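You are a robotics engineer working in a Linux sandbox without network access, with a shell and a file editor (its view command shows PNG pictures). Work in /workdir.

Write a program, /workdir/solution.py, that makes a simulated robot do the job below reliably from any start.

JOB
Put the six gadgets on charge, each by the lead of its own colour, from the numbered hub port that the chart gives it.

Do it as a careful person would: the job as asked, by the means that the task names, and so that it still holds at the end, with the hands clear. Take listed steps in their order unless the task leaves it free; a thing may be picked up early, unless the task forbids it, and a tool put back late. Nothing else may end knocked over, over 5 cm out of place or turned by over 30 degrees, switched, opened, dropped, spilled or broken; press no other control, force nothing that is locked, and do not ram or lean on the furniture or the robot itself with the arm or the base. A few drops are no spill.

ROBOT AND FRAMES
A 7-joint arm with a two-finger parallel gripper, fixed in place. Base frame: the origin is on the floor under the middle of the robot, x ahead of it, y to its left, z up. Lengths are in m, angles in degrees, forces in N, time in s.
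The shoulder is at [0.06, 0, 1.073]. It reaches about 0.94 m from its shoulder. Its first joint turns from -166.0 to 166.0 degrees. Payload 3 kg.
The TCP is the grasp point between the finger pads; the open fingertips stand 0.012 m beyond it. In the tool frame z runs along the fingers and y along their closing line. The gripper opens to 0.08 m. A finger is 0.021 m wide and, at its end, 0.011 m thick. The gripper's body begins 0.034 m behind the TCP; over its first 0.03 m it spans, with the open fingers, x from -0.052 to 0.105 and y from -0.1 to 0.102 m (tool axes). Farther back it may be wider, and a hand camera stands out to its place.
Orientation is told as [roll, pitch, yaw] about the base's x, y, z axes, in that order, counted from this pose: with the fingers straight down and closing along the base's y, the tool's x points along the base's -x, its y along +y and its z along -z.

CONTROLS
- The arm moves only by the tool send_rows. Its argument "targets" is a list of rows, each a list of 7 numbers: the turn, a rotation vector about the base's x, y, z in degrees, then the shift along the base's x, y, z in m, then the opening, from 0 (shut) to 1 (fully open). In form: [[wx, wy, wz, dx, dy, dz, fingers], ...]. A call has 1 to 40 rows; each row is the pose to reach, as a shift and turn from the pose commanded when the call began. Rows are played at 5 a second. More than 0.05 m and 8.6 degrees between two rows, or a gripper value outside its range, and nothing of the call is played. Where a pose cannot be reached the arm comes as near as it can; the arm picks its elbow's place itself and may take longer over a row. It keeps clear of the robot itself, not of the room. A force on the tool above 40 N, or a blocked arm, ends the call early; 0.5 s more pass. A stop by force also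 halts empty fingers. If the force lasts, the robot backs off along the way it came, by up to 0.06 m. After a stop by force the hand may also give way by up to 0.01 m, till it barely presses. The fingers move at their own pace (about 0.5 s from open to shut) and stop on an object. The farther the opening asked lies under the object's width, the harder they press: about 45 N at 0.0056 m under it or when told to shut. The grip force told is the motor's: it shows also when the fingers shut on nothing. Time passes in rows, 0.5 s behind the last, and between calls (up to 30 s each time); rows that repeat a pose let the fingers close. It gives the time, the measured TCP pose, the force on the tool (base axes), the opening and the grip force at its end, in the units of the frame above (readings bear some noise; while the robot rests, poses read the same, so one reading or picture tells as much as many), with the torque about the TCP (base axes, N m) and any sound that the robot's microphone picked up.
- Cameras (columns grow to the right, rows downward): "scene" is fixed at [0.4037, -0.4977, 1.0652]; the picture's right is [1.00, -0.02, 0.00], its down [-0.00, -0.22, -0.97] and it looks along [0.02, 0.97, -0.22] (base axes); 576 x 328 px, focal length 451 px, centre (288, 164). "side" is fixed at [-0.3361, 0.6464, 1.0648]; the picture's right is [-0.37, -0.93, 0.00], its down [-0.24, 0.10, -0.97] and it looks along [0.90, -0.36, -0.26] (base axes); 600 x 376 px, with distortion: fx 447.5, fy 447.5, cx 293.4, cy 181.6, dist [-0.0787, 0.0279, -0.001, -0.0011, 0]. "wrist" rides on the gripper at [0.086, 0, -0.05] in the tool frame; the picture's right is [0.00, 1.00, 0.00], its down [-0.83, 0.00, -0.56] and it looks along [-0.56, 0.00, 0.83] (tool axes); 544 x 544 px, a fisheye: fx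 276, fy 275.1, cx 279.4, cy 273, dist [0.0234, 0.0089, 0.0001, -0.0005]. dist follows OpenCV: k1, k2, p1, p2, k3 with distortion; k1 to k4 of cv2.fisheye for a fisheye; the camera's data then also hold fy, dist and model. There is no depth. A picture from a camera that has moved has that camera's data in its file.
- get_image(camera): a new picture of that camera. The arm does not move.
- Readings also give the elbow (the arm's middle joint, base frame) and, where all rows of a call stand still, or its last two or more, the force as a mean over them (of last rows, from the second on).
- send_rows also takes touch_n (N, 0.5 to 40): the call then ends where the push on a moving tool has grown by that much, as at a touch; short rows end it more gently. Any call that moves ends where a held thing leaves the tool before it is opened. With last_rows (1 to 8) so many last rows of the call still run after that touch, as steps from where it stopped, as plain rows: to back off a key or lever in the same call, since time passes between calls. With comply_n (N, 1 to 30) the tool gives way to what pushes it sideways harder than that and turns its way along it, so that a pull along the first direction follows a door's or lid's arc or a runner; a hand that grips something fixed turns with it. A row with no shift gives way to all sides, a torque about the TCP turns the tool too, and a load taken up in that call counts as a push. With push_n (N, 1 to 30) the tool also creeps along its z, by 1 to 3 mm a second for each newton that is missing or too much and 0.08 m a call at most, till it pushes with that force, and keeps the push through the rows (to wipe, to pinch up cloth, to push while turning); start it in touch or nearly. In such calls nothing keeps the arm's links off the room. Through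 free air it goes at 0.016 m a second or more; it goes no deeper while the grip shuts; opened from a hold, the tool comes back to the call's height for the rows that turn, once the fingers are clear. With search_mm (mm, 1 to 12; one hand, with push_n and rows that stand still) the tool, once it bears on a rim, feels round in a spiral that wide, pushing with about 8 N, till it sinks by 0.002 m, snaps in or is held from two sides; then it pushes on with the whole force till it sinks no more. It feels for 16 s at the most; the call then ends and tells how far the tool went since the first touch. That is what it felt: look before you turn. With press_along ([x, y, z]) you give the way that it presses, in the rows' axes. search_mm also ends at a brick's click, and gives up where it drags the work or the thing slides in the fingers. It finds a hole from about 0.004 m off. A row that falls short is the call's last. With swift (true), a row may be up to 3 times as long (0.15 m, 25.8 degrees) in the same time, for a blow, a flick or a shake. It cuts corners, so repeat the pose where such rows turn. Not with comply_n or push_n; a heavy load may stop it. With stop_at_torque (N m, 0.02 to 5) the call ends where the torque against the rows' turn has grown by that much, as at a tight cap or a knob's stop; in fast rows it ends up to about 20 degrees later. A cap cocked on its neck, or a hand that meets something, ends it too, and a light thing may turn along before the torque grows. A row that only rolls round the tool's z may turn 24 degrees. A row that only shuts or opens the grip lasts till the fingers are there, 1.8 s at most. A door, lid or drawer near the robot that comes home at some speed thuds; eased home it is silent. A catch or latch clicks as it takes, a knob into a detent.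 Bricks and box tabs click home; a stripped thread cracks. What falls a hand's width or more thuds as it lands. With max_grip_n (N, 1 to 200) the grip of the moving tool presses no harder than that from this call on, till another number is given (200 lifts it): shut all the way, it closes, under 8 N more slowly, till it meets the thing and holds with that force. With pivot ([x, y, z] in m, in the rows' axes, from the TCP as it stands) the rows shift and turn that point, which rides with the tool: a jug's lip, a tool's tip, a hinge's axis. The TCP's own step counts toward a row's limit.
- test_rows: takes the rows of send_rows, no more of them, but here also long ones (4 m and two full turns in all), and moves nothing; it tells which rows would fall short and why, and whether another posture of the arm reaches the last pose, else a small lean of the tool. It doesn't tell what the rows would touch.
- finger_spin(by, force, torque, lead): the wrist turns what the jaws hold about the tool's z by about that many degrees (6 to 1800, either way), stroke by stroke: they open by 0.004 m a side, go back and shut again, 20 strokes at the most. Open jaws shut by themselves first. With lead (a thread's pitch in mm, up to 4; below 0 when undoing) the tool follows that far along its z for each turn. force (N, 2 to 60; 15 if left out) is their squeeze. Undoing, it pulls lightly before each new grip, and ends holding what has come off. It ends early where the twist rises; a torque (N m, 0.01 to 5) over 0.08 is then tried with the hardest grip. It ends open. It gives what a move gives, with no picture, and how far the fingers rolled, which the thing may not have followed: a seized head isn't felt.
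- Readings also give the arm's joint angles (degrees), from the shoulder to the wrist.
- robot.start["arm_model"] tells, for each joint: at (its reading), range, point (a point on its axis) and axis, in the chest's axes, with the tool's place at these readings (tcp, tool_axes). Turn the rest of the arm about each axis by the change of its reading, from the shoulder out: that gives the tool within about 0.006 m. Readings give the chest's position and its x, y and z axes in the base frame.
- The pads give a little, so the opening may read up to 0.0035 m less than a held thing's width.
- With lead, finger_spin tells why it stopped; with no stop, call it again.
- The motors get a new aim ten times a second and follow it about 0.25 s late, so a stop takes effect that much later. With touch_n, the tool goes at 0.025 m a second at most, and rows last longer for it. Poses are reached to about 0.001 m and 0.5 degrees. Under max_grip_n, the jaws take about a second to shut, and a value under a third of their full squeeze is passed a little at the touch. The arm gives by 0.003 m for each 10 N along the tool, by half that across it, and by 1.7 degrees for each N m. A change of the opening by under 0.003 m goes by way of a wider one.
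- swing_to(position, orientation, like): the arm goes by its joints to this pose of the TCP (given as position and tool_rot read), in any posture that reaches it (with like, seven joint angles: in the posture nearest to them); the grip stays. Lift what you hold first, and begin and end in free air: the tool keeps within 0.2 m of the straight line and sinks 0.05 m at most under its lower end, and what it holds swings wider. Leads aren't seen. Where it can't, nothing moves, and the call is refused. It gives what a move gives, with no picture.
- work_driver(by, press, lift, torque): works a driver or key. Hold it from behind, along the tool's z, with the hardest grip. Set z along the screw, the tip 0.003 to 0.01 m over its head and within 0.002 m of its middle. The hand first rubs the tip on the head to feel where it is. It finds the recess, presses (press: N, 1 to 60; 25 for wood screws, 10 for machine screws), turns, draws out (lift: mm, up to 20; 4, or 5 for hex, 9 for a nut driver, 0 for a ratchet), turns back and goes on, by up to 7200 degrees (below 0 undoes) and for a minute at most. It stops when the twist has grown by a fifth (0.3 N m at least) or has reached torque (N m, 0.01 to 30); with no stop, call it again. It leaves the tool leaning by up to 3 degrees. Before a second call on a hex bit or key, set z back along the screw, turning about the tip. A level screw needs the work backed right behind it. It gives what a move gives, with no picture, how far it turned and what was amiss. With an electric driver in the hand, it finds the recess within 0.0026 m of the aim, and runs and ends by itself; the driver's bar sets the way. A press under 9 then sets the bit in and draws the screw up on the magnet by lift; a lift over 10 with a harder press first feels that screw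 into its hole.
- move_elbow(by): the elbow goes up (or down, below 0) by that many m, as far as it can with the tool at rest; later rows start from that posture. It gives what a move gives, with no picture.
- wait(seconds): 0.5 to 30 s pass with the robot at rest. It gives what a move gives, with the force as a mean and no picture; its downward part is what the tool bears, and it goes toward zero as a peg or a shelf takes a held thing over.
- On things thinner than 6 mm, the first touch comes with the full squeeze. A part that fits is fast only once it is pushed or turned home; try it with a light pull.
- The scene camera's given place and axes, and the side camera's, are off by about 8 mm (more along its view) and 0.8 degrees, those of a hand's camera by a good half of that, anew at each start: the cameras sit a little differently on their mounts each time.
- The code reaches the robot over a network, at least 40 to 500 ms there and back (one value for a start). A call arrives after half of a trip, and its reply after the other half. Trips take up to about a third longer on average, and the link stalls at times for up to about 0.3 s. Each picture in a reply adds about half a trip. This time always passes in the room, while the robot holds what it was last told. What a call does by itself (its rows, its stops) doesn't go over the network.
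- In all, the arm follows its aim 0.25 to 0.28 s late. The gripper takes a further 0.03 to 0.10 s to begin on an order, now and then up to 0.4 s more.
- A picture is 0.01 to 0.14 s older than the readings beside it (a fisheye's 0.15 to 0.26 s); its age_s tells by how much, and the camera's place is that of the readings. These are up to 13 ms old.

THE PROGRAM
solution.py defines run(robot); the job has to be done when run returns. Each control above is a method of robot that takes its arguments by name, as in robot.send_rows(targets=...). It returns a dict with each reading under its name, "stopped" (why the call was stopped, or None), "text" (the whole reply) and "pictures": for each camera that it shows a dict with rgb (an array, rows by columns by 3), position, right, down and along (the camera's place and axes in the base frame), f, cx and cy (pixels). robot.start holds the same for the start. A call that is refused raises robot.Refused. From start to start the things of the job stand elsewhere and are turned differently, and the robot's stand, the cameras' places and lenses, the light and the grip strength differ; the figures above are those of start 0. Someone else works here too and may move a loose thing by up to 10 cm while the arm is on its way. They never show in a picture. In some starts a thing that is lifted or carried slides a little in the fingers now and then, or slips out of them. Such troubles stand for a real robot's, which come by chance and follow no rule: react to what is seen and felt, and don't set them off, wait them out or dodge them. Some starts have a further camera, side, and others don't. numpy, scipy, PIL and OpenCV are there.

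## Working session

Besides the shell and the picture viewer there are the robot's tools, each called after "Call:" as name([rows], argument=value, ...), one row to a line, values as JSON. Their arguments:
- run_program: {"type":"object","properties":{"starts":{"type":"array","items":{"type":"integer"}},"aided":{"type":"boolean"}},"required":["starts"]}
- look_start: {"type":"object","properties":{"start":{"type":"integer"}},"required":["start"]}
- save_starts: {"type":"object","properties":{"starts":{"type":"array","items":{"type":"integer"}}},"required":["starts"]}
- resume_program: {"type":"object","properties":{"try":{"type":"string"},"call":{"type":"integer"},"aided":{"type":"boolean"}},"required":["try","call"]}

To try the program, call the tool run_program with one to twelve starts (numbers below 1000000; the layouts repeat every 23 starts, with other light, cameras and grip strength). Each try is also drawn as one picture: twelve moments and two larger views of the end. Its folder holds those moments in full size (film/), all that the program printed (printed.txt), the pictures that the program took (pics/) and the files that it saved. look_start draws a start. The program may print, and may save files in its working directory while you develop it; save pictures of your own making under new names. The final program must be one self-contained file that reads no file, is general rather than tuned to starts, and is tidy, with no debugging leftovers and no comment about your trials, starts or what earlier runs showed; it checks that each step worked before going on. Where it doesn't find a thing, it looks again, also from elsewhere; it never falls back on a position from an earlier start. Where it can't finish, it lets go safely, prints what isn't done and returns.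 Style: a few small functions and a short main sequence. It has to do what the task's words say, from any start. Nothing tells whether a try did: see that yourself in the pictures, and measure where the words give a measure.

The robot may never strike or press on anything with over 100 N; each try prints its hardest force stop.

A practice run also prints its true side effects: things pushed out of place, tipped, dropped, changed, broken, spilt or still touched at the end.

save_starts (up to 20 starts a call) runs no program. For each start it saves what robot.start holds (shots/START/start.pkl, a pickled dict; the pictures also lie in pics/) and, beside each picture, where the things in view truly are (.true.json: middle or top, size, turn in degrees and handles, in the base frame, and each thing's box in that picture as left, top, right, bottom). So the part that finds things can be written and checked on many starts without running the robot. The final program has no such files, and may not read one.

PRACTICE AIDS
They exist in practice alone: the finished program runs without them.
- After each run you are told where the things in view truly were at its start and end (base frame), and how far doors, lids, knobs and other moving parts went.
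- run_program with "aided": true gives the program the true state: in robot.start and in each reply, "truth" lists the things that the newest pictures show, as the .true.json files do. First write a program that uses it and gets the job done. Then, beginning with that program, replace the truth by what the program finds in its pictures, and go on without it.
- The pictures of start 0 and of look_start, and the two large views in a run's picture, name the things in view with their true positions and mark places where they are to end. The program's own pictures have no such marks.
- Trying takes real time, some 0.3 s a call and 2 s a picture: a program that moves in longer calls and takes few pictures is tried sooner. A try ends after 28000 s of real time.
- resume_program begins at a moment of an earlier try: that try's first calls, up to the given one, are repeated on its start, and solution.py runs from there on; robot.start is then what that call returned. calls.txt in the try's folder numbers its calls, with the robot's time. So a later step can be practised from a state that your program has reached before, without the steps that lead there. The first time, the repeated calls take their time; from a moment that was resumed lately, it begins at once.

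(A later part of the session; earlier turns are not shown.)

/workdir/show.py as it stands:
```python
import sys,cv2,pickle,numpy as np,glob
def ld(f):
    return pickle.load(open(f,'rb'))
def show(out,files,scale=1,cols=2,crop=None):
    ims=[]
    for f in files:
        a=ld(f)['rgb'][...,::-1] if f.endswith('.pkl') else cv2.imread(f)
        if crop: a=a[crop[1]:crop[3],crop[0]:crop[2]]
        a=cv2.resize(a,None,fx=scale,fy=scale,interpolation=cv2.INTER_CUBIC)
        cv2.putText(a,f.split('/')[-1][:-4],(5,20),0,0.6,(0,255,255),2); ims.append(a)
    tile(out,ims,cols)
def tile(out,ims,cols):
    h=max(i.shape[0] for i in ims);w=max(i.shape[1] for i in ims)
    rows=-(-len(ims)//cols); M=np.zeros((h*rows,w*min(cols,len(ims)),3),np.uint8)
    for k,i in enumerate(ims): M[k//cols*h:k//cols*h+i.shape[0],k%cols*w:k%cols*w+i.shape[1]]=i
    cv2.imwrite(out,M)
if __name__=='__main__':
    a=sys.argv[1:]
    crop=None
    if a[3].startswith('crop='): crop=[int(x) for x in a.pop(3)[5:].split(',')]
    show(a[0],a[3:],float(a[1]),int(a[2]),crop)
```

Call:
run_program(starts=[0,1,2,3,5,6,10,13,16,20,21,22], aided=true)

```text
start 0: the program ran to its end; ended at 6 s after 4 calls; force stops 0; side effects: none; picture: runs/008_start0/film.png
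truly, at the start (base frame, m): charging lead middle [0.45, 0.244, 0.742]; hub plug middle [0.492, 0.332, 0.744], turned -23.0 degrees; gadget plug middle [0.54, 0.311, 0.744], turned -23.0 degrees; charging lead middle [0.146, 0.497, 0.742]; hub plug middle [0.232, 0.563, 0.744], turned -67.0 degrees; gadget plug middle [0.252, 0.515, 0.744], turned -67.0 degrees; charging lead middle [0.534, 0.105, 0.742]; hub plug middle [0.624, 0.165, 0.744], turned -70.0 degrees; gadget plug middle [0.641, 0.116, 0.744], turned -70.0 degrees; charging lead middle [0.248, 0.389, 0.742]; hub plug middle [0.333, 0.456, 0.744], turned -66.0 degrees; gadget plug middle [0.354, 0.408, 0.744], turned -66.0 degrees; charging lead middle [0.357, 0.349, 0.742]; hub plug middle [0.423, 0.435, 0.744], turned -52.0 degrees; gadget plug middle [0.455, 0.394, 0.744], turned -52.0 degrees; charging lead middle [0.451, 0.166, 0.742]
truly, at the end (base frame, m): charging lead middle [0.45, 0.244, 0.742]; hub plug middle [0.492, 0.332, 0.744], turned -23.0 degrees; gadget plug middle [0.54, 0.311, 0.744], turned -23.0 degrees; charging lead middle [0.146, 0.497, 0.742]; hub plug middle [0.232, 0.563, 0.744], turned -67.0 degrees; gadget plug middle [0.252, 0.515, 0.744], turned -67.0 degrees; charging lead middle [0.534, 0.105, 0.742]; hub plug middle [0.624, 0.165, 0.744], turned -70.0 degrees; gadget plug middle [0.641, 0.116, 0.744], turned -70.0 degrees; charging lead middle [0.248, 0.389, 0.742]; hub plug middle [0.333, 0.456, 0.744], turned -66.0 degrees; gadget plug middle [0.354, 0.408, 0.744], turned -66.0 degrees; charging lead middle [0.357, 0.349, 0.742]; hub plug middle [0.423, 0.435, 0.744], turned -52.0 degrees; gadget plug middle [0.455, 0.394, 0.744], turned -52.0 degrees;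 charging lead middle [0.451, 0.166, 0.742]
 t 1.4 [0.3789, 0.1166, 1.15] [-0.3, 0.0, 20.1] F [-1.1, -0.3, 0.1] T [-0.02, -0.01, 0.01] w 0.0798 0.0 q [18.7, -40.2, 1.1, 143.9, 0.5, 76.4, -0.6] err [-0.6  0.3  0. ] [-0.28 -0.1   0.1 ]
 t 5.1 [0.3203, -0.2183, 1.1499] [0.1, -0.2, -40.0] F [0.0, 0.8, 0.0] T [-0.01, 0.04, -0.02] w 0.0798 0.0 q [-38.7, -40.3, -1.1, 144.0, -0.6, 76.1, 0.6] err [-0.2  0.2 -0.1] [-0.05 -0.22  0.  ]

start 1: the program ran to its end; ended at 5 s after 4 calls; force stops 0; side effects: none; picture: runs/008_start1/film.png
truly, at the start (base frame, m): charging lead middle [0.409, 0.28, 0.742]; hub plug middle [0.482, 0.361, 0.744], turned -57.0 degrees; gadget plug middle [0.51, 0.317, 0.744], turned -57.0 degrees; charging lead middle [0.133, 0.487, 0.742]; hub plug middle [0.213, 0.56, 0.744], turned -62.0 degrees; gadget plug middle [0.237, 0.514, 0.744], turned -62.0 degrees; charging lead middle [0.535, 0.115, 0.743]; hub plug middle [0.631, 0.169, 0.744], turned -69.0 degrees; gadget plug middle [0.639, 0.119, 0.744], turned -74.0 degrees; charging lead middle [0.285, 0.285, 0.743]; hub plug middle [0.324, 0.386, 0.744], turned -34.0 degrees; gadget plug middle [0.366, 0.356, 0.744], turned -35.0 degrees; charging lead middle [0.345, 0.317, 0.742]; hub plug middle [0.383, 0.418, 0.744], turned -35.0 degrees; gadget plug middle [0.426, 0.388, 0.744], turned -35.0 degrees; charging lead middle [0.515, 0.126, 0.744]
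truly, at the end (base frame, m): charging lead middle [0.409, 0.28, 0.742]; hub plug middle [0.482, 0.361, 0.744], turned -57.0 degrees; gadget plug middle [0.51, 0.317, 0.744], turned -57.0 degrees; charging lead middle [0.133, 0.487, 0.742]; hub plug middle [0.213, 0.56, 0.744], turned -62.0 degrees; gadget plug middle [0.237, 0.514, 0.744], turned -62.0 degrees; charging lead middle [0.535, 0.115, 0.743]; hub plug middle [0.631, 0.169, 0.744], turned -69.0 degrees; gadget plug middle [0.639, 0.119, 0.744], turned -74.0 degrees; charging lead middle [0.285, 0.285, 0.743]; hub plug middle [0.324, 0.386, 0.744], turned -34.0 degrees; gadget plug middle [0.366, 0.356, 0.744], turned -35.0 degrees; charging lead middle [0.345, 0.317, 0.742]; hub plug middle [0.383, 0.418, 0.744], turned -35.0 degrees; gadget plug middle [0.426, 0.388, 0.744], turned -35.0 degrees; charging lead middle [0.515, 0.126, 0.744]
 t 2.2 [0.3797, 0.1161, 1.1496] [0.1, 0.1, 20.1] F [0.9, -1.0, 0.2] T [0.0, 0.0, -0.05] w 0.08 0.0 q [19.7, -40.0, 0.1, 143.8, 0.2, 76.3, -0.3] err [ 0.2 -0.2 -0.4] [0.06 0.13 0.1 ]
 t 4.9 [0.3203, -0.2187, 1.1499] [0.1, 0.2, -40.1] F [0.3, -0.7, 0.0] T [-0.05, 0.02, -0.01] w 0.08 0.1 q [-38.4, -40.0, -1.3, 143.7, -0.8, 76.5, 0.9] err [-0.2 -0.2 -0.1] [ 0.21  0.09 -0.1 ]

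start 2: the program ran to its end; ended at 6 s after 4 calls; force stops 0; side effects: none; picture: runs/008_start2/film.png
truly, at the start (base frame, m): charging lead middle [0.43, 0.207, 0.742]; hub plug middle [0.509, 0.281, 0.744], turned -61.0 degrees; gadget plug middle [0.534, 0.235, 0.744], turned -61.0 degrees; charging lead middle [0.156, 0.471, 0.742]; hub plug middle [0.256, 0.513, 0.744], turned -81.0 degrees; gadget plug middle [0.263, 0.461, 0.744], turned -81.0 degrees; charging lead middle [0.604, 0.109, 0.742]; hub plug middle [0.666, 0.197, 0.744], turned -49.0 degrees; gadget plug middle [0.699, 0.157, 0.744], turned -49.0 degrees; charging lead middle [0.252, 0.34, 0.742]; hub plug middle [0.312, 0.443, 0.744], turned -34.0 degrees; gadget plug middle [0.329, 0.392, 0.744], turned -34.0 degrees; charging lead middle [0.355, 0.298, 0.742]; hub plug middle [0.432, 0.371, 0.744], turned -59.0 degrees; gadget plug middle [0.458, 0.329, 0.744], turned -65.0 degrees; charging lead middle [0.504, 0.081, 0.742]
truly, at the end (base frame, m): charging lead middle [0.43, 0.207, 0.742]; hub plug middle [0.509, 0.281, 0.744], turned -61.0 degrees; gadget plug middle [0.534, 0.235, 0.744], turned -61.0 degrees; charging lead middle [0.156, 0.471, 0.742]; hub plug middle [0.256, 0.513, 0.744], turned -81.0 degrees; gadget plug middle [0.263, 0.461, 0.744], turned -81.0 degrees; charging lead middle [0.604, 0.109, 0.742]; hub plug middle [0.666, 0.197, 0.744], turned -49.0 degrees; gadget plug middle [0.699, 0.157, 0.744], turned -49.0 degrees; charging lead middle [0.252, 0.34, 0.742]; hub plug middle [0.312, 0.443, 0.744], turned -34.0 degrees; gadget plug middle [0.329, 0.392, 0.744], turned -34.0 degrees; charging lead middle [0.355, 0.298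, 0.742]; hub plug middle [0.432, 0.371, 0.744], turned -59.0 degrees; gadget plug middle [0.458, 0.329, 0.744], turned -65.0 degrees; charging lead middle [0.504, 0.081, 0.742]
 t 1.9 [0.3793, 0.1163, 1.1501] [-0.3, -0.2, 20.0] F [-0.1, -0.1, 0.0] T [0.01, -0.01, 0.0] w 0.08 0.1 q [17.6, -40.3, 2.1, 144.0, 1.0, 76.1, -1.0] err [-0.2  0.   0.1] [-0.21 -0.29 -0.  ]
 t 5.1 [0.3201, -0.219, 1.1505] [0.1, -0.3, -40.0] F [0.2, 0.1, -1.0] T [-0.02, 0.0, 0.0] w 0.08 0.1 q [-38.6, -40.3, -1.2, 143.9, -0.7, 76.1, 0.6] err [-0.4 -0.5  0.5] [-0.12 -0.29  0.  ]

start 3: the program ran to its end; ended at 5 s after 4 calls; force stops 0; side effects: none; picture: runs/008_start3/film.png
truly, at the start (base frame, m): charging lead middle [0.478, 0.214, 0.742]; hub plug middle [0.485, 0.322, 0.744], turned -18.0 degrees; gadget plug middle [0.535, 0.305, 0.744], turned -18.0 degrees; charging lead middle [0.3, 0.363, 0.745]; hub plug middle [0.311, 0.474, 0.744], turned -16.0 degrees; gadget plug middle [0.359, 0.45, 0.744], turned -20.0 degrees; charging lead middle [0.677, 0.095, 0.742]; hub plug middle [0.738, 0.184, 0.744], turned -48.0 degrees; gadget plug middle [0.772, 0.145, 0.744], turned -48.0 degrees; charging lead middle [0.335, 0.356, 0.743]; hub plug middle [0.421, 0.42, 0.744], turned -70.0 degrees; gadget plug middle [0.442, 0.372, 0.744], turned -66.0 degrees; charging lead middle [0.5, 0.279, 0.746]; hub plug middle [0.561, 0.368, 0.744], turned -51.0 degrees; gadget plug middle [0.593, 0.327, 0.744], turned -51.0 degrees; charging lead middle [0.532, 0.118, 0.742]
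truly, at the end (base frame, m): charging lead middle [0.478, 0.214, 0.742]; hub plug middle [0.485, 0.322, 0.744], turned -18.0 degrees; gadget plug middle [0.535, 0.305, 0.744], turned -18.0 degrees; charging lead middle [0.3, 0.363, 0.745]; hub plug middle [0.311, 0.474, 0.744], turned -16.0 degrees; gadget plug middle [0.359, 0.45, 0.744], turned -20.0 degrees; charging lead middle [0.677, 0.095, 0.742]; hub plug middle [0.738, 0.184, 0.744], turned -48.0 degrees; gadget plug middle [0.772, 0.145, 0.744], turned -48.0 degrees; charging lead middle [0.335, 0.356, 0.743]; hub plug middle [0.421, 0.42, 0.744], turned -70.0 degrees; gadget plug middle [0.442, 0.372, 0.744], turned -66.0 degrees; charging lead middle [0.5, 0.279, 0.746]; hub plug middle [0.561, 0.368, 0.744], turned -51.0 degrees; gadget plug middle [0.593, 0.327, 0.744], turned -51.0 degrees; charging lead middle [0.532, 0.118, 0.742]
 t 1.7 [0.3793, 0.116, 1.15] [-0.1, 0.1, 19.8] F [-0.4, -0.5, -0.3] T [0.03, -0.01, -0.01] w 0.0801 0.0 q [18.3, -40.1, 1.4, 143.8, 0.8, 76.4, -0.6] err [-0.2 -0.3  0. ] [-0.13  0.06 -0.2 ]
 t 4.5 [0.3204, -0.2187, 1.1502] [0.1, 0.1, -40.1] F [0.5, 0.3, -0.8] T [-0.02, 0.05, 0.01] w 0.0801 0.0 q [-38.6, -40.1, -1.2, 143.7, -0.7, 76.4, 0.7] err [-0.1 -0.2  0.2] [ 0.14  0.01 -0.1 ]

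start 5: the program ran to its end; ended at 5 s after 4 calls; force stops 0; side effects: none; picture: runs/008_start5/film.png
truly, at the start (base frame, m): charging lead middle [0.549, 0.151, 0.742]; hub plug middle [0.591, 0.25, 0.744], turned -37.0 degrees; gadget plug middle [0.632, 0.219, 0.744], turned -37.0 degrees; charging lead middle [0.248, 0.38, 0.742]; hub plug middle [0.34, 0.437, 0.744], turned -72.0 degrees; gadget plug middle [0.355, 0.388, 0.744], turned -72.0 degrees; charging lead middle [0.804, 0.025, 0.742]; hub plug middle [0.834, 0.129, 0.744], turned -30.0 degrees; gadget plug middle [0.878, 0.102, 0.744], turned -30.0 degrees; charging lead middle [0.391, 0.368, 0.742]; hub plug middle [0.477, 0.436, 0.744], turned -69.0 degrees; gadget plug middle [0.495, 0.387, 0.744], turned -69.0 degrees; charging lead middle [0.474, 0.23, 0.742]; hub plug middle [0.512, 0.332, 0.744], turned -34.0 degrees; gadget plug middle [0.554, 0.302, 0.744], turned -34.0 degrees; charging lead middle [0.625, 0.082, 0.742]
truly, at the end (base frame, m): charging lead middle [0.549, 0.151, 0.742]; hub plug middle [0.591, 0.25, 0.744], turned -37.0 degrees; gadget plug middle [0.632, 0.219, 0.744], turned -37.0 degrees; charging lead middle [0.248, 0.38, 0.742]; hub plug middle [0.34, 0.437, 0.744], turned -72.0 degrees; gadget plug middle [0.355, 0.388, 0.744], turned -72.0 degrees; charging lead middle [0.804, 0.025, 0.742]; hub plug middle [0.834, 0.129, 0.744], turned -30.0 degrees; gadget plug middle [0.878, 0.102, 0.744], turned -30.0 degrees; charging lead middle [0.391, 0.368, 0.742]; hub plug middle [0.477, 0.436, 0.744], turned -69.0 degrees; gadget plug middle [0.495, 0.387, 0.744], turned -69.0 degrees; charging lead middle [0.474, 0.23, 0.742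]; hub plug middle [0.512, 0.332, 0.744], turned -34.0 degrees; gadget plug middle [0.554, 0.302, 0.744], turned -34.0 degrees; charging lead middle [0.625, 0.082, 0.742]
 t 1.9 [0.3795, 0.1161, 1.1498] [-0.1, -0.1, 20.0] F [-0.3, 0.4, -1.0] T [-0.01, 0.0, 0.02] w 0.0799 0.1 q [18.3, -40.2, 1.4, 144.0, 0.8, 76.1, -0.8] err [ 0.  -0.2 -0.2] [-0.06 -0.13 -0.  ]
 t 4.5 [0.32, -0.2184, 1.15] [0.1, 0.0, -39.9] F [-0.7, 0.2, 0.6] T [0.0, -0.02, -0.02] w 0.0799 0.1 q [-38.5, -40.2, -1.2, 143.9, -0.7, 76.3, 0.6] err [-0.5  0.1  0. ] [ 0.08 -0.06  0.1 ]

start 6: the program ran to its end; ended at 5 s after 4 calls; force stops 0; side effects: none; picture: runs/008_start6/film.png
truly, at the start (base frame, m): charging lead middle [0.465, 0.35, 0.743]; hub plug middle [0.507, 0.458, 0.744], turned -32.0 degrees; gadget plug middle [0.535, 0.417, 0.744], turned -28.0 degrees; charging lead middle [0.302, 0.634, 0.742]; hub plug middle [0.327, 0.74, 0.744], turned -27.0 degrees; gadget plug middle [0.373, 0.715, 0.744], turned -27.0 degrees; charging lead middle [0.611, 0.194, 0.742]; hub plug middle [0.669, 0.286, 0.744], turned -46.0 degrees; gadget plug middle [0.704, 0.248, 0.744], turned -46.0 degrees; charging lead middle [0.258, 0.449, 0.742]; hub plug middle [0.319, 0.538, 0.744], turned -48.0 degrees; gadget plug middle [0.353, 0.498, 0.744], turned -48.0 degrees; charging lead middle [0.356, 0.457, 0.742]; hub plug middle [0.424, 0.544, 0.744], turned -55.0 degrees; gadget plug middle [0.453, 0.501, 0.744], turned -55.0 degrees; charging lead middle [0.485, 0.296, 0.743]
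truly, at the end (base frame, m): charging lead middle [0.465, 0.35, 0.743]; hub plug middle [0.507, 0.458, 0.744], turned -32.0 degrees; gadget plug middle [0.535, 0.417, 0.744], turned -28.0 degrees; charging lead middle [0.302, 0.634, 0.742]; hub plug middle [0.327, 0.74, 0.744], turned -27.0 degrees; gadget plug middle [0.373, 0.715, 0.744], turned -27.0 degrees; charging lead middle [0.611, 0.194, 0.742]; hub plug middle [0.669, 0.286, 0.744], turned -46.0 degrees; gadget plug middle [0.704, 0.248, 0.744], turned -46.0 degrees; charging lead middle [0.258, 0.449, 0.742]; hub plug middle [0.319, 0.538, 0.744], turned -48.0 degrees; gadget plug middle [0.353, 0.498, 0.744], turned -48.0 degrees; charging lead middle [0.356, 0.457, 0.742]; hub plug middle [0.424, 0.544, 0.744], turned -55.0 degrees; gadget plug middle [0.453, 0.501, 0.744], turned -55.0 degrees; charging lead middle [0.485, 0.296, 0.743]
 t 2.0 [0.3792, 0.116, 1.1501] [-0.1, 0.1, 20.0] F [-0.7, -0.4, -0.1] T [0.03, 0.01, 0.0] w 0.0802 0.1 q [19.8, -40.2, 0.2, 143.8, 0.0, 76.4, -0.1] err [-0.3 -0.3  0.1] [-0.13  0.06  0.  ]
 t 5.0 [0.3207, -0.2187, 1.15] [-0.1, 0.1, -39.9] F [0.3, -0.8, 0.4] T [0.01, 0.0, -0.01] w 0.0802 0.1 q [-37.8, -40.0, -1.7, 143.7, -1.2, 76.4, 1.0] err [ 0.2 -0.2  0. ] [-0.01  0.14  0.1 ]

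start 10: the program ran to its end; ended at 5 s after 4 calls; force stops 0; side effects: none; picture: runs/008_start10/film.png
truly, at the start (base frame, m): charging lead middle [0.607, 0.146, 0.742]; hub plug middle [0.61, 0.254, 0.744], turned -16.0 degrees; gadget plug middle [0.66, 0.239, 0.744], turned -16.0 degrees; charging lead middle [0.362, 0.472, 0.742]; hub plug middle [0.407, 0.57, 0.744], turned -39.0 degrees; gadget plug middle [0.447, 0.537, 0.744], turned -39.0 degrees; charging lead middle [0.696, 0.052, 0.744]; hub plug middle [0.79, 0.101, 0.745], turned -76.0 degrees; gadget plug middle [0.807, 0.038, 0.744], turned -87.0 degrees; charging lead middle [0.36, 0.383, 0.742]; hub plug middle [0.449, 0.444, 0.744], turned -70.0 degrees; gadget plug middle [0.466, 0.394, 0.744], turned -70.0 degrees; charging lead middle [0.495, 0.241, 0.742]; hub plug middle [0.518, 0.347, 0.744], turned -26.0 degrees; gadget plug middle [0.564, 0.324, 0.744], turned -26.0 degrees; charging lead middle [0.689, 0.085, 0.743]
truly, at the end (base frame, m): charging lead middle [0.607, 0.146, 0.742]; hub plug middle [0.61, 0.254, 0.744], turned -16.0 degrees; gadget plug middle [0.66, 0.239, 0.744], turned -16.0 degrees; charging lead middle [0.362, 0.472, 0.742]; hub plug middle [0.407, 0.57, 0.744], turned -39.0 degrees; gadget plug middle [0.447, 0.537, 0.744], turned -39.0 degrees; charging lead middle [0.696, 0.052, 0.744]; hub plug middle [0.79, 0.101, 0.745], turned -76.0 degrees; gadget plug middle [0.807, 0.038, 0.744], turned -87.0 degrees; charging lead middle [0.36, 0.383, 0.742]; hub plug middle [0.449, 0.444, 0.744], turned -70.0 degrees; gadget plug middle [0.466, 0.394, 0.744], turned -70.0 degrees; charging lead middle [0.495, 0.241, 0.742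]; hub plug middle [0.518, 0.347, 0.744], turned -26.0 degrees; gadget plug middle [0.564, 0.324, 0.744], turned -26.0 degrees; charging lead middle [0.689, 0.085, 0.743]
 t 1.9 [0.3789, 0.1157, 1.1503] [0.2, -0.1, 20.0] F [-0.1, -0.2, 0.8] T [0.0, 0.02, 0.02] w 0.0802 0.1 q [19.8, -40.3, 0.1, 143.9, 0.3, 76.2, -0.3] err [-0.6 -0.6  0.3] [ 0.22 -0.03  0.  ]
 t 4.5 [0.3203, -0.2185, 1.1502] [0.0, 0.0, -40.0] F [0.0, 0.4, 0.1] T [-0.02, 0.03, 0.01] w 0.0802 0.1 q [-38.5, -40.1, -1.3, 143.8, -0.8, 76.3, 0.8] err [-0.2  0.   0.2] [0. 0. 0.]

start 13: the program ran to its end; ended at 5 s after 4 calls; force stops 0; side effects: none; picture: runs/008_start13/film.png
truly, at the start (base frame, m): charging lead middle [0.415, 0.253, 0.742]; hub plug middle [0.49, 0.331, 0.744], turned -58.0 degrees; gadget plug middle [0.517, 0.286, 0.744], turned -58.0 degrees; charging lead middle [0.199, 0.41, 0.743]; hub plug middle [0.224, 0.522, 0.744], turned -23.0 degrees; gadget plug middle [0.254, 0.49, 0.744], turned -16.0 degrees; charging lead middle [0.51, 0.14, 0.742]; hub plug middle [0.61, 0.181, 0.744], turned -81.0 degrees; gadget plug middle [0.617, 0.13, 0.744], turned -81.0 degrees; charging lead middle [0.237, 0.365, 0.743]; hub plug middle [0.303, 0.443, 0.744], turned -57.0 degrees; gadget plug middle [0.339, 0.411, 0.744], turned -53.0 degrees; charging lead middle [0.36, 0.299, 0.742]; hub plug middle [0.414, 0.393, 0.744], turned -45.0 degrees; gadget plug middle [0.451, 0.356, 0.744], turned -45.0 degrees; charging lead middle [0.432, 0.141, 0.743]
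truly, at the end (base frame, m): charging lead middle [0.415, 0.253, 0.742]; hub plug middle [0.49, 0.331, 0.744], turned -58.0 degrees; gadget plug middle [0.517, 0.286, 0.744], turned -58.0 degrees; charging lead middle [0.199, 0.41, 0.743]; hub plug middle [0.224, 0.522, 0.744], turned -23.0 degrees; gadget plug middle [0.254, 0.49, 0.744], turned -16.0 degrees; charging lead middle [0.51, 0.14, 0.742]; hub plug middle [0.61, 0.181, 0.744], turned -81.0 degrees; gadget plug middle [0.617, 0.13, 0.744], turned -81.0 degrees; charging lead middle [0.237, 0.365, 0.743]; hub plug middle [0.303, 0.443, 0.744], turned -57.0 degrees; gadget plug middle [0.339, 0.411, 0.744], turned -53.0 degrees; charging lead middle [0.36, 0.299, 0.742]; hub plug middle [0.414, 0.393, 0.744], turned -45.0 degrees; gadget plug middle [0.451, 0.356, 0.744], turned -45.0 degrees; charging lead middle [0.432, 0.141, 0.743]
 t 1.4 [0.3793, 0.1167, 1.1501] [-0.3, -0.1, 20.1] F [0.0, -0.4, 0.2] T [-0.02, 0.05, -0.02] w 0.0801 0.1 q [18.0, -40.3, 1.7, 143.9, 0.8, 76.2, -0.9] err [-0.2  0.4  0.1] [-0.25 -0.2   0.1 ]
 t 4.5 [0.3204, -0.2185, 1.1502] [0.2, 0.1, -40.1] F [0.0, 0.1, 0.7] T [-0.02, 0.03, -0.02] w 0.0801 0.0 q [-38.2, -40.1, -1.5, 143.7, -0.8, 76.4, 0.9] err [-0.1  0.   0.2] [ 0.22 -0.05 -0.1 ]

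start 16: the program ran to its end; ended at 4 s after 4 calls; force stops 0; side effects: none; picture: runs/008_start16/film.png
truly, at the start (base frame, m): charging lead middle [0.495, 0.228, 0.742]; hub plug middle [0.534, 0.329, 0.744], turned -35.0 degrees; gadget plug middle [0.577, 0.298, 0.744], turned -35.0 degrees; charging lead middle [0.226, 0.559, 0.742]; hub plug middle [0.324, 0.607, 0.744], turned -78.0 degrees; gadget plug middle [0.334, 0.556, 0.744], turned -78.0 degrees; charging lead middle [0.688, 0.163, 0.742]; hub plug middle [0.752, 0.251, 0.744], turned -50.0 degrees; gadget plug middle [0.784, 0.21, 0.744], turned -51.0 degrees; charging lead middle [0.34, 0.322, 0.743]; hub plug middle [0.38, 0.428, 0.744], turned -33.0 degrees; gadget plug middle [0.412, 0.391, 0.744], turned -24.0 degrees; charging lead middle [0.416, 0.317, 0.744]; hub plug middle [0.478, 0.404, 0.744], turned -50.0 degrees; gadget plug middle [0.514, 0.365, 0.744], turned -52.0 degrees; charging lead middle [0.61, 0.173, 0.742]
truly, at the end (base frame, m): charging lead middle [0.495, 0.228, 0.742]; hub plug middle [0.534, 0.329, 0.744], turned -35.0 degrees; gadget plug middle [0.577, 0.298, 0.744], turned -35.0 degrees; charging lead middle [0.226, 0.559, 0.742]; hub plug middle [0.324, 0.607, 0.744], turned -78.0 degrees; gadget plug middle [0.334, 0.556, 0.744], turned -78.0 degrees; charging lead middle [0.688, 0.163, 0.742]; hub plug middle [0.752, 0.251, 0.744], turned -50.0 degrees; gadget plug middle [0.784, 0.21, 0.744], turned -51.0 degrees; charging lead middle [0.34, 0.322, 0.743]; hub plug middle [0.38, 0.428, 0.744], turned -33.0 degrees; gadget plug middle [0.412, 0.391, 0.744], turned -24.0 degrees; charging lead middle [0.416, 0.317,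 0.744]; hub plug middle [0.478, 0.404, 0.744], turned -50.0 degrees; gadget plug middle [0.514, 0.365, 0.744], turned -52.0 degrees; charging lead middle [0.61, 0.173, 0.742]
 t 1.6 [0.3792, 0.1167, 1.1502] [-0.1, -0.2, 20.0] F [-0.1, 0.2, 0.2] T [-0.03, 0.0, 0.01] w 0.08 0.1 q [18.7, -40.3, 1.1, 143.9, 0.7, 76.1, -0.7] err [-0.3  0.4  0.2] [-0.03 -0.22 -0.  ]
 t 4.2 [0.3202, -0.2189, 1.1498] [0.2, -0.1, -39.9] F [0.1, 0.1, -0.3] T [0.04, 0.02, -0.01] w 0.08 0.0 q [-38.4, -40.2, -1.4, 144.0, -0.7, 76.1, 0.6] err [-0.3 -0.4 -0.2] [ 0.09 -0.21  0.1 ]

start 20: the program ran to its end; ended at 5 s after 4 calls; force stops 0; side effects: none; picture: runs/008_start20/film.png
truly, at the start (base frame, m): charging lead middle [0.546, 0.118, 0.742]; hub plug middle [0.589, 0.217, 0.744], turned -37.0 degrees; gadget plug middle [0.63, 0.185, 0.744], turned -37.0 degrees; charging lead middle [0.323, 0.438, 0.742]; hub plug middle [0.404, 0.509, 0.744], turned -62.0 degrees; gadget plug middle [0.428, 0.463, 0.744], turned -62.0 degrees; charging lead middle [0.607, -0.052, 0.742]; hub plug middle [0.666, 0.038, 0.744], turned -47.0 degrees; gadget plug middle [0.701, 0.0, 0.744], turned -47.0 degrees; charging lead middle [0.383, 0.216, 0.742]; hub plug middle [0.397, 0.323, 0.744], turned -21.0 degrees; gadget plug middle [0.445, 0.304, 0.744], turned -21.0 degrees; charging lead middle [0.478, 0.227, 0.742]; hub plug middle [0.542, 0.315, 0.744], turned -50.0 degrees; gadget plug middle [0.575, 0.275, 0.744], turned -50.0 degrees; charging lead middle [0.591, 0.063, 0.742]
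truly, at the end (base frame, m): charging lead middle [0.546, 0.118, 0.742]; hub plug middle [0.589, 0.217, 0.744], turned -37.0 degrees; gadget plug middle [0.63, 0.185, 0.744], turned -37.0 degrees; charging lead middle [0.323, 0.438, 0.742]; hub plug middle [0.404, 0.509, 0.744], turned -62.0 degrees; gadget plug middle [0.428, 0.463, 0.744], turned -62.0 degrees; charging lead middle [0.607, -0.052, 0.742]; hub plug middle [0.666, 0.038, 0.744], turned -47.0 degrees; gadget plug middle [0.701, 0.0, 0.744], turned -47.0 degrees; charging lead middle [0.383, 0.216, 0.742]; hub plug middle [0.397, 0.323, 0.744], turned -21.0 degrees; gadget plug middle [0.445, 0.304, 0.744], turned -21.0 degrees; charging lead middle [0.478, 0.227, 0.742]; hub plug middle [0.542, 0.315, 0.744], turned -50.0 degrees; gadget plug middle [0.575, 0.275, 0.744], turned -50.0 degrees; charging lead middle [0.591, 0.063, 0.742]
 t 1.5 [0.3796, 0.1163, 1.1498] [-0.2, 0.0, 20.0] F [0.3, 0.1, 0.0] T [0.0, 0.0, -0.02] w 0.0801 0.1 q [18.8, -40.1, 1.0, 143.9, 0.5, 76.3, -0.5] err [ 0.1  0.  -0.2] [-0.19 -0.07  0.  ]
 t 4.7 [0.3202, -0.2189, 1.1498] [0.1, -0.2, -39.9] F [0.1, -0.1, 1.1] T [-0.01, -0.01, -0.01] w 0.0801 0.0 q [-37.9, -40.3, -1.7, 144.0, -1.1, 76.1, 0.9] err [-0.3 -0.4 -0.2] [-0.05 -0.22  0.1 ]

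start 21: the program ran to its end; ended at 5 s after 4 calls; force stops 0; side effects: none; picture: runs/008_start21/film.png
truly, at the start (base frame, m): charging lead middle [0.547, 0.274, 0.742]; hub plug middle [0.576, 0.378, 0.744], turned -29.0 degrees; gadget plug middle [0.621, 0.352, 0.744], turned -29.0 degrees; charging lead middle [0.293, 0.537, 0.742]; hub plug middle [0.368, 0.616, 0.744], turned -57.0 degrees; gadget plug middle [0.395, 0.572, 0.744], turned -57.0 degrees; charging lead middle [0.605, 0.064, 0.74]; hub plug middle [0.636, 0.167, 0.744], turned -31.0 degrees; gadget plug middle [0.681, 0.14, 0.744], turned -31.0 degrees; charging lead middle [0.37, 0.428, 0.742]; hub plug middle [0.432, 0.516, 0.744], turned -49.0 degrees; gadget plug middle [0.466, 0.476, 0.744], turned -49.0 degrees; charging lead middle [0.481, 0.359, 0.742]; hub plug middle [0.507, 0.464, 0.744], turned -28.0 degrees; gadget plug middle [0.552, 0.439, 0.744], turned -28.0 degrees; charging lead middle [0.623, 0.202, 0.742]
truly, at the end (base frame, m): charging lead middle [0.547, 0.274, 0.742]; hub plug middle [0.576, 0.378, 0.744], turned -29.0 degrees; gadget plug middle [0.621, 0.352, 0.744], turned -29.0 degrees; charging lead middle [0.293, 0.537, 0.742]; hub plug middle [0.368, 0.616, 0.744], turned -57.0 degrees; gadget plug middle [0.395, 0.572, 0.744], turned -57.0 degrees; charging lead middle [0.605, 0.064, 0.74]; hub plug middle [0.636, 0.167, 0.744], turned -31.0 degrees; gadget plug middle [0.681, 0.14, 0.744], turned -31.0 degrees; charging lead middle [0.37, 0.428, 0.742]; hub plug middle [0.432, 0.516, 0.744], turned -49.0 degrees; gadget plug middle [0.466, 0.476, 0.744], turned -49.0 degrees; charging lead middle [0.481, 0.359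, 0.742]; hub plug middle [0.507, 0.464, 0.744], turned -28.0 degrees; gadget plug middle [0.552, 0.439, 0.744], turned -28.0 degrees; charging lead middle [0.623, 0.202, 0.742]
 t 2.3 [0.3794, 0.1161, 1.1502] [-0.1, 0.1, 20.2] F [0.4, -0.5, 0.5] T [-0.08, 0.01, -0.01] w 0.08 0.1 q [19.4, -40.1, 0.5, 143.8, 0.2, 76.4, -0.5] err [-0.1 -0.2  0.2] [-0.13  0.06  0.2 ]
 t 5.0 [0.3202, -0.2192, 1.15] [0.1, 0.1, -39.8] F [-0.7, -0.1, 0.3] T [0.01, 0.02, 0.0] w 0.08 0.1 q [-38.2, -40.0, -1.5, 143.7, -1.0, 76.4, 0.7] err [-0.3 -0.7  0. ] [0.14 0.01 0.2 ]

start 22: the program ran to its end; ended at 6 s after 4 calls; force stops 0; side effects: none; picture: runs/008_start22/film.png
truly, at the start (base frame, m): charging lead middle [0.481, -0.226, 0.742]; hub plug middle [0.586, -0.199, 0.744], turned -89.0 degrees; gadget plug middle [0.585, -0.251, 0.744], turned -89.0 degrees; charging lead middle [0.506, 0.161, 0.742]; hub plug middle [0.608, 0.125, 0.744], turned -123.0 degrees; gadget plug middle [0.579, 0.082, 0.744], turned -123.0 degrees; charging lead middle [0.44, -0.387, 0.742]; hub plug middle [0.531, -0.327, 0.744], turned -71.0 degrees; gadget plug middle [0.547, -0.377, 0.744], turned -71.0 degrees; charging lead middle [0.412, -0.105, 0.742]; hub plug middle [0.479, -0.02, 0.744], turned -52.0 degrees; gadget plug middle [0.51, -0.061, 0.744], turned -52.0 degrees; charging lead middle [0.474, -0.091, 0.746]; hub plug middle [0.58, -0.079, 0.744], turned -98.0 degrees; gadget plug middle [0.572, -0.131, 0.744], turned -98.0 degrees; charging lead middle [0.496, -0.36, 0.747]
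truly, at the end (base frame, m): charging lead middle [0.481, -0.226, 0.742]; hub plug middle [0.586, -0.199, 0.744], turned -89.0 degrees; gadget plug middle [0.585, -0.251, 0.744], turned -89.0 degrees; charging lead middle [0.506, 0.161, 0.742]; hub plug middle [0.608, 0.125, 0.744], turned -123.0 degrees; gadget plug middle [0.579, 0.082, 0.744], turned -123.0 degrees; charging lead middle [0.44, -0.387, 0.742]; hub plug middle [0.531, -0.327, 0.744], turned -71.0 degrees; gadget plug middle [0.547, -0.377, 0.744], turned -71.0 degrees; charging lead middle [0.412, -0.105, 0.742]; hub plug middle [0.479, -0.02, 0.744], turned -52.0 degrees; gadget plug middle [0.51, -0.061, 0.744], turned -52.0 degrees; charging lead middle [0.474, -0.091, 0.746]; hub plug middle [0.58, -0.079, 0.744], turned -98.0 degrees; gadget plug middle [0.572, -0.131, 0.744], turned -98.0 degrees; charging lead middle [0.496, -0.36, 0.747]
 t 2.9 [0.3793, 0.1162, 1.1504] [0.1, -0.1, 20.1] F [-0.5, 0.4, 1.0] T [0.03, -0.01, -0.03] w 0.0797 0.1 q [19.3, -40.2, 0.5, 143.8, 0.4, 76.3, -0.5] err [-0.2 -0.1  0.4] [ 0.13 -0.06  0.1 ]
 t 5.5 [0.3199, -0.2186, 1.1503] [0.0, 0.2, -40.1] F [0.7, -0.7, -0.4] T [0.01, 0.01, -0.04] w 0.0797 0.1 q [-38.5, -40.0, -1.3, 143.7, -0.8, 76.6, 0.8] err [-0.6 -0.1  0.3] [ 0.13  0.15 -0.1 ]
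```

```bash
cd /workdir; ls runs; python3 show.py v/a.png 0.85 4 runs/*/sv0.pkl
```

```text
003_start0
004_start0
005_start0
006_start0
007_start0
008_start0
008_start1
008_start10
008_start13
008_start16
008_start2
008_start20
008_start21
008_start22
008_start3
008_start5
008_start6
```

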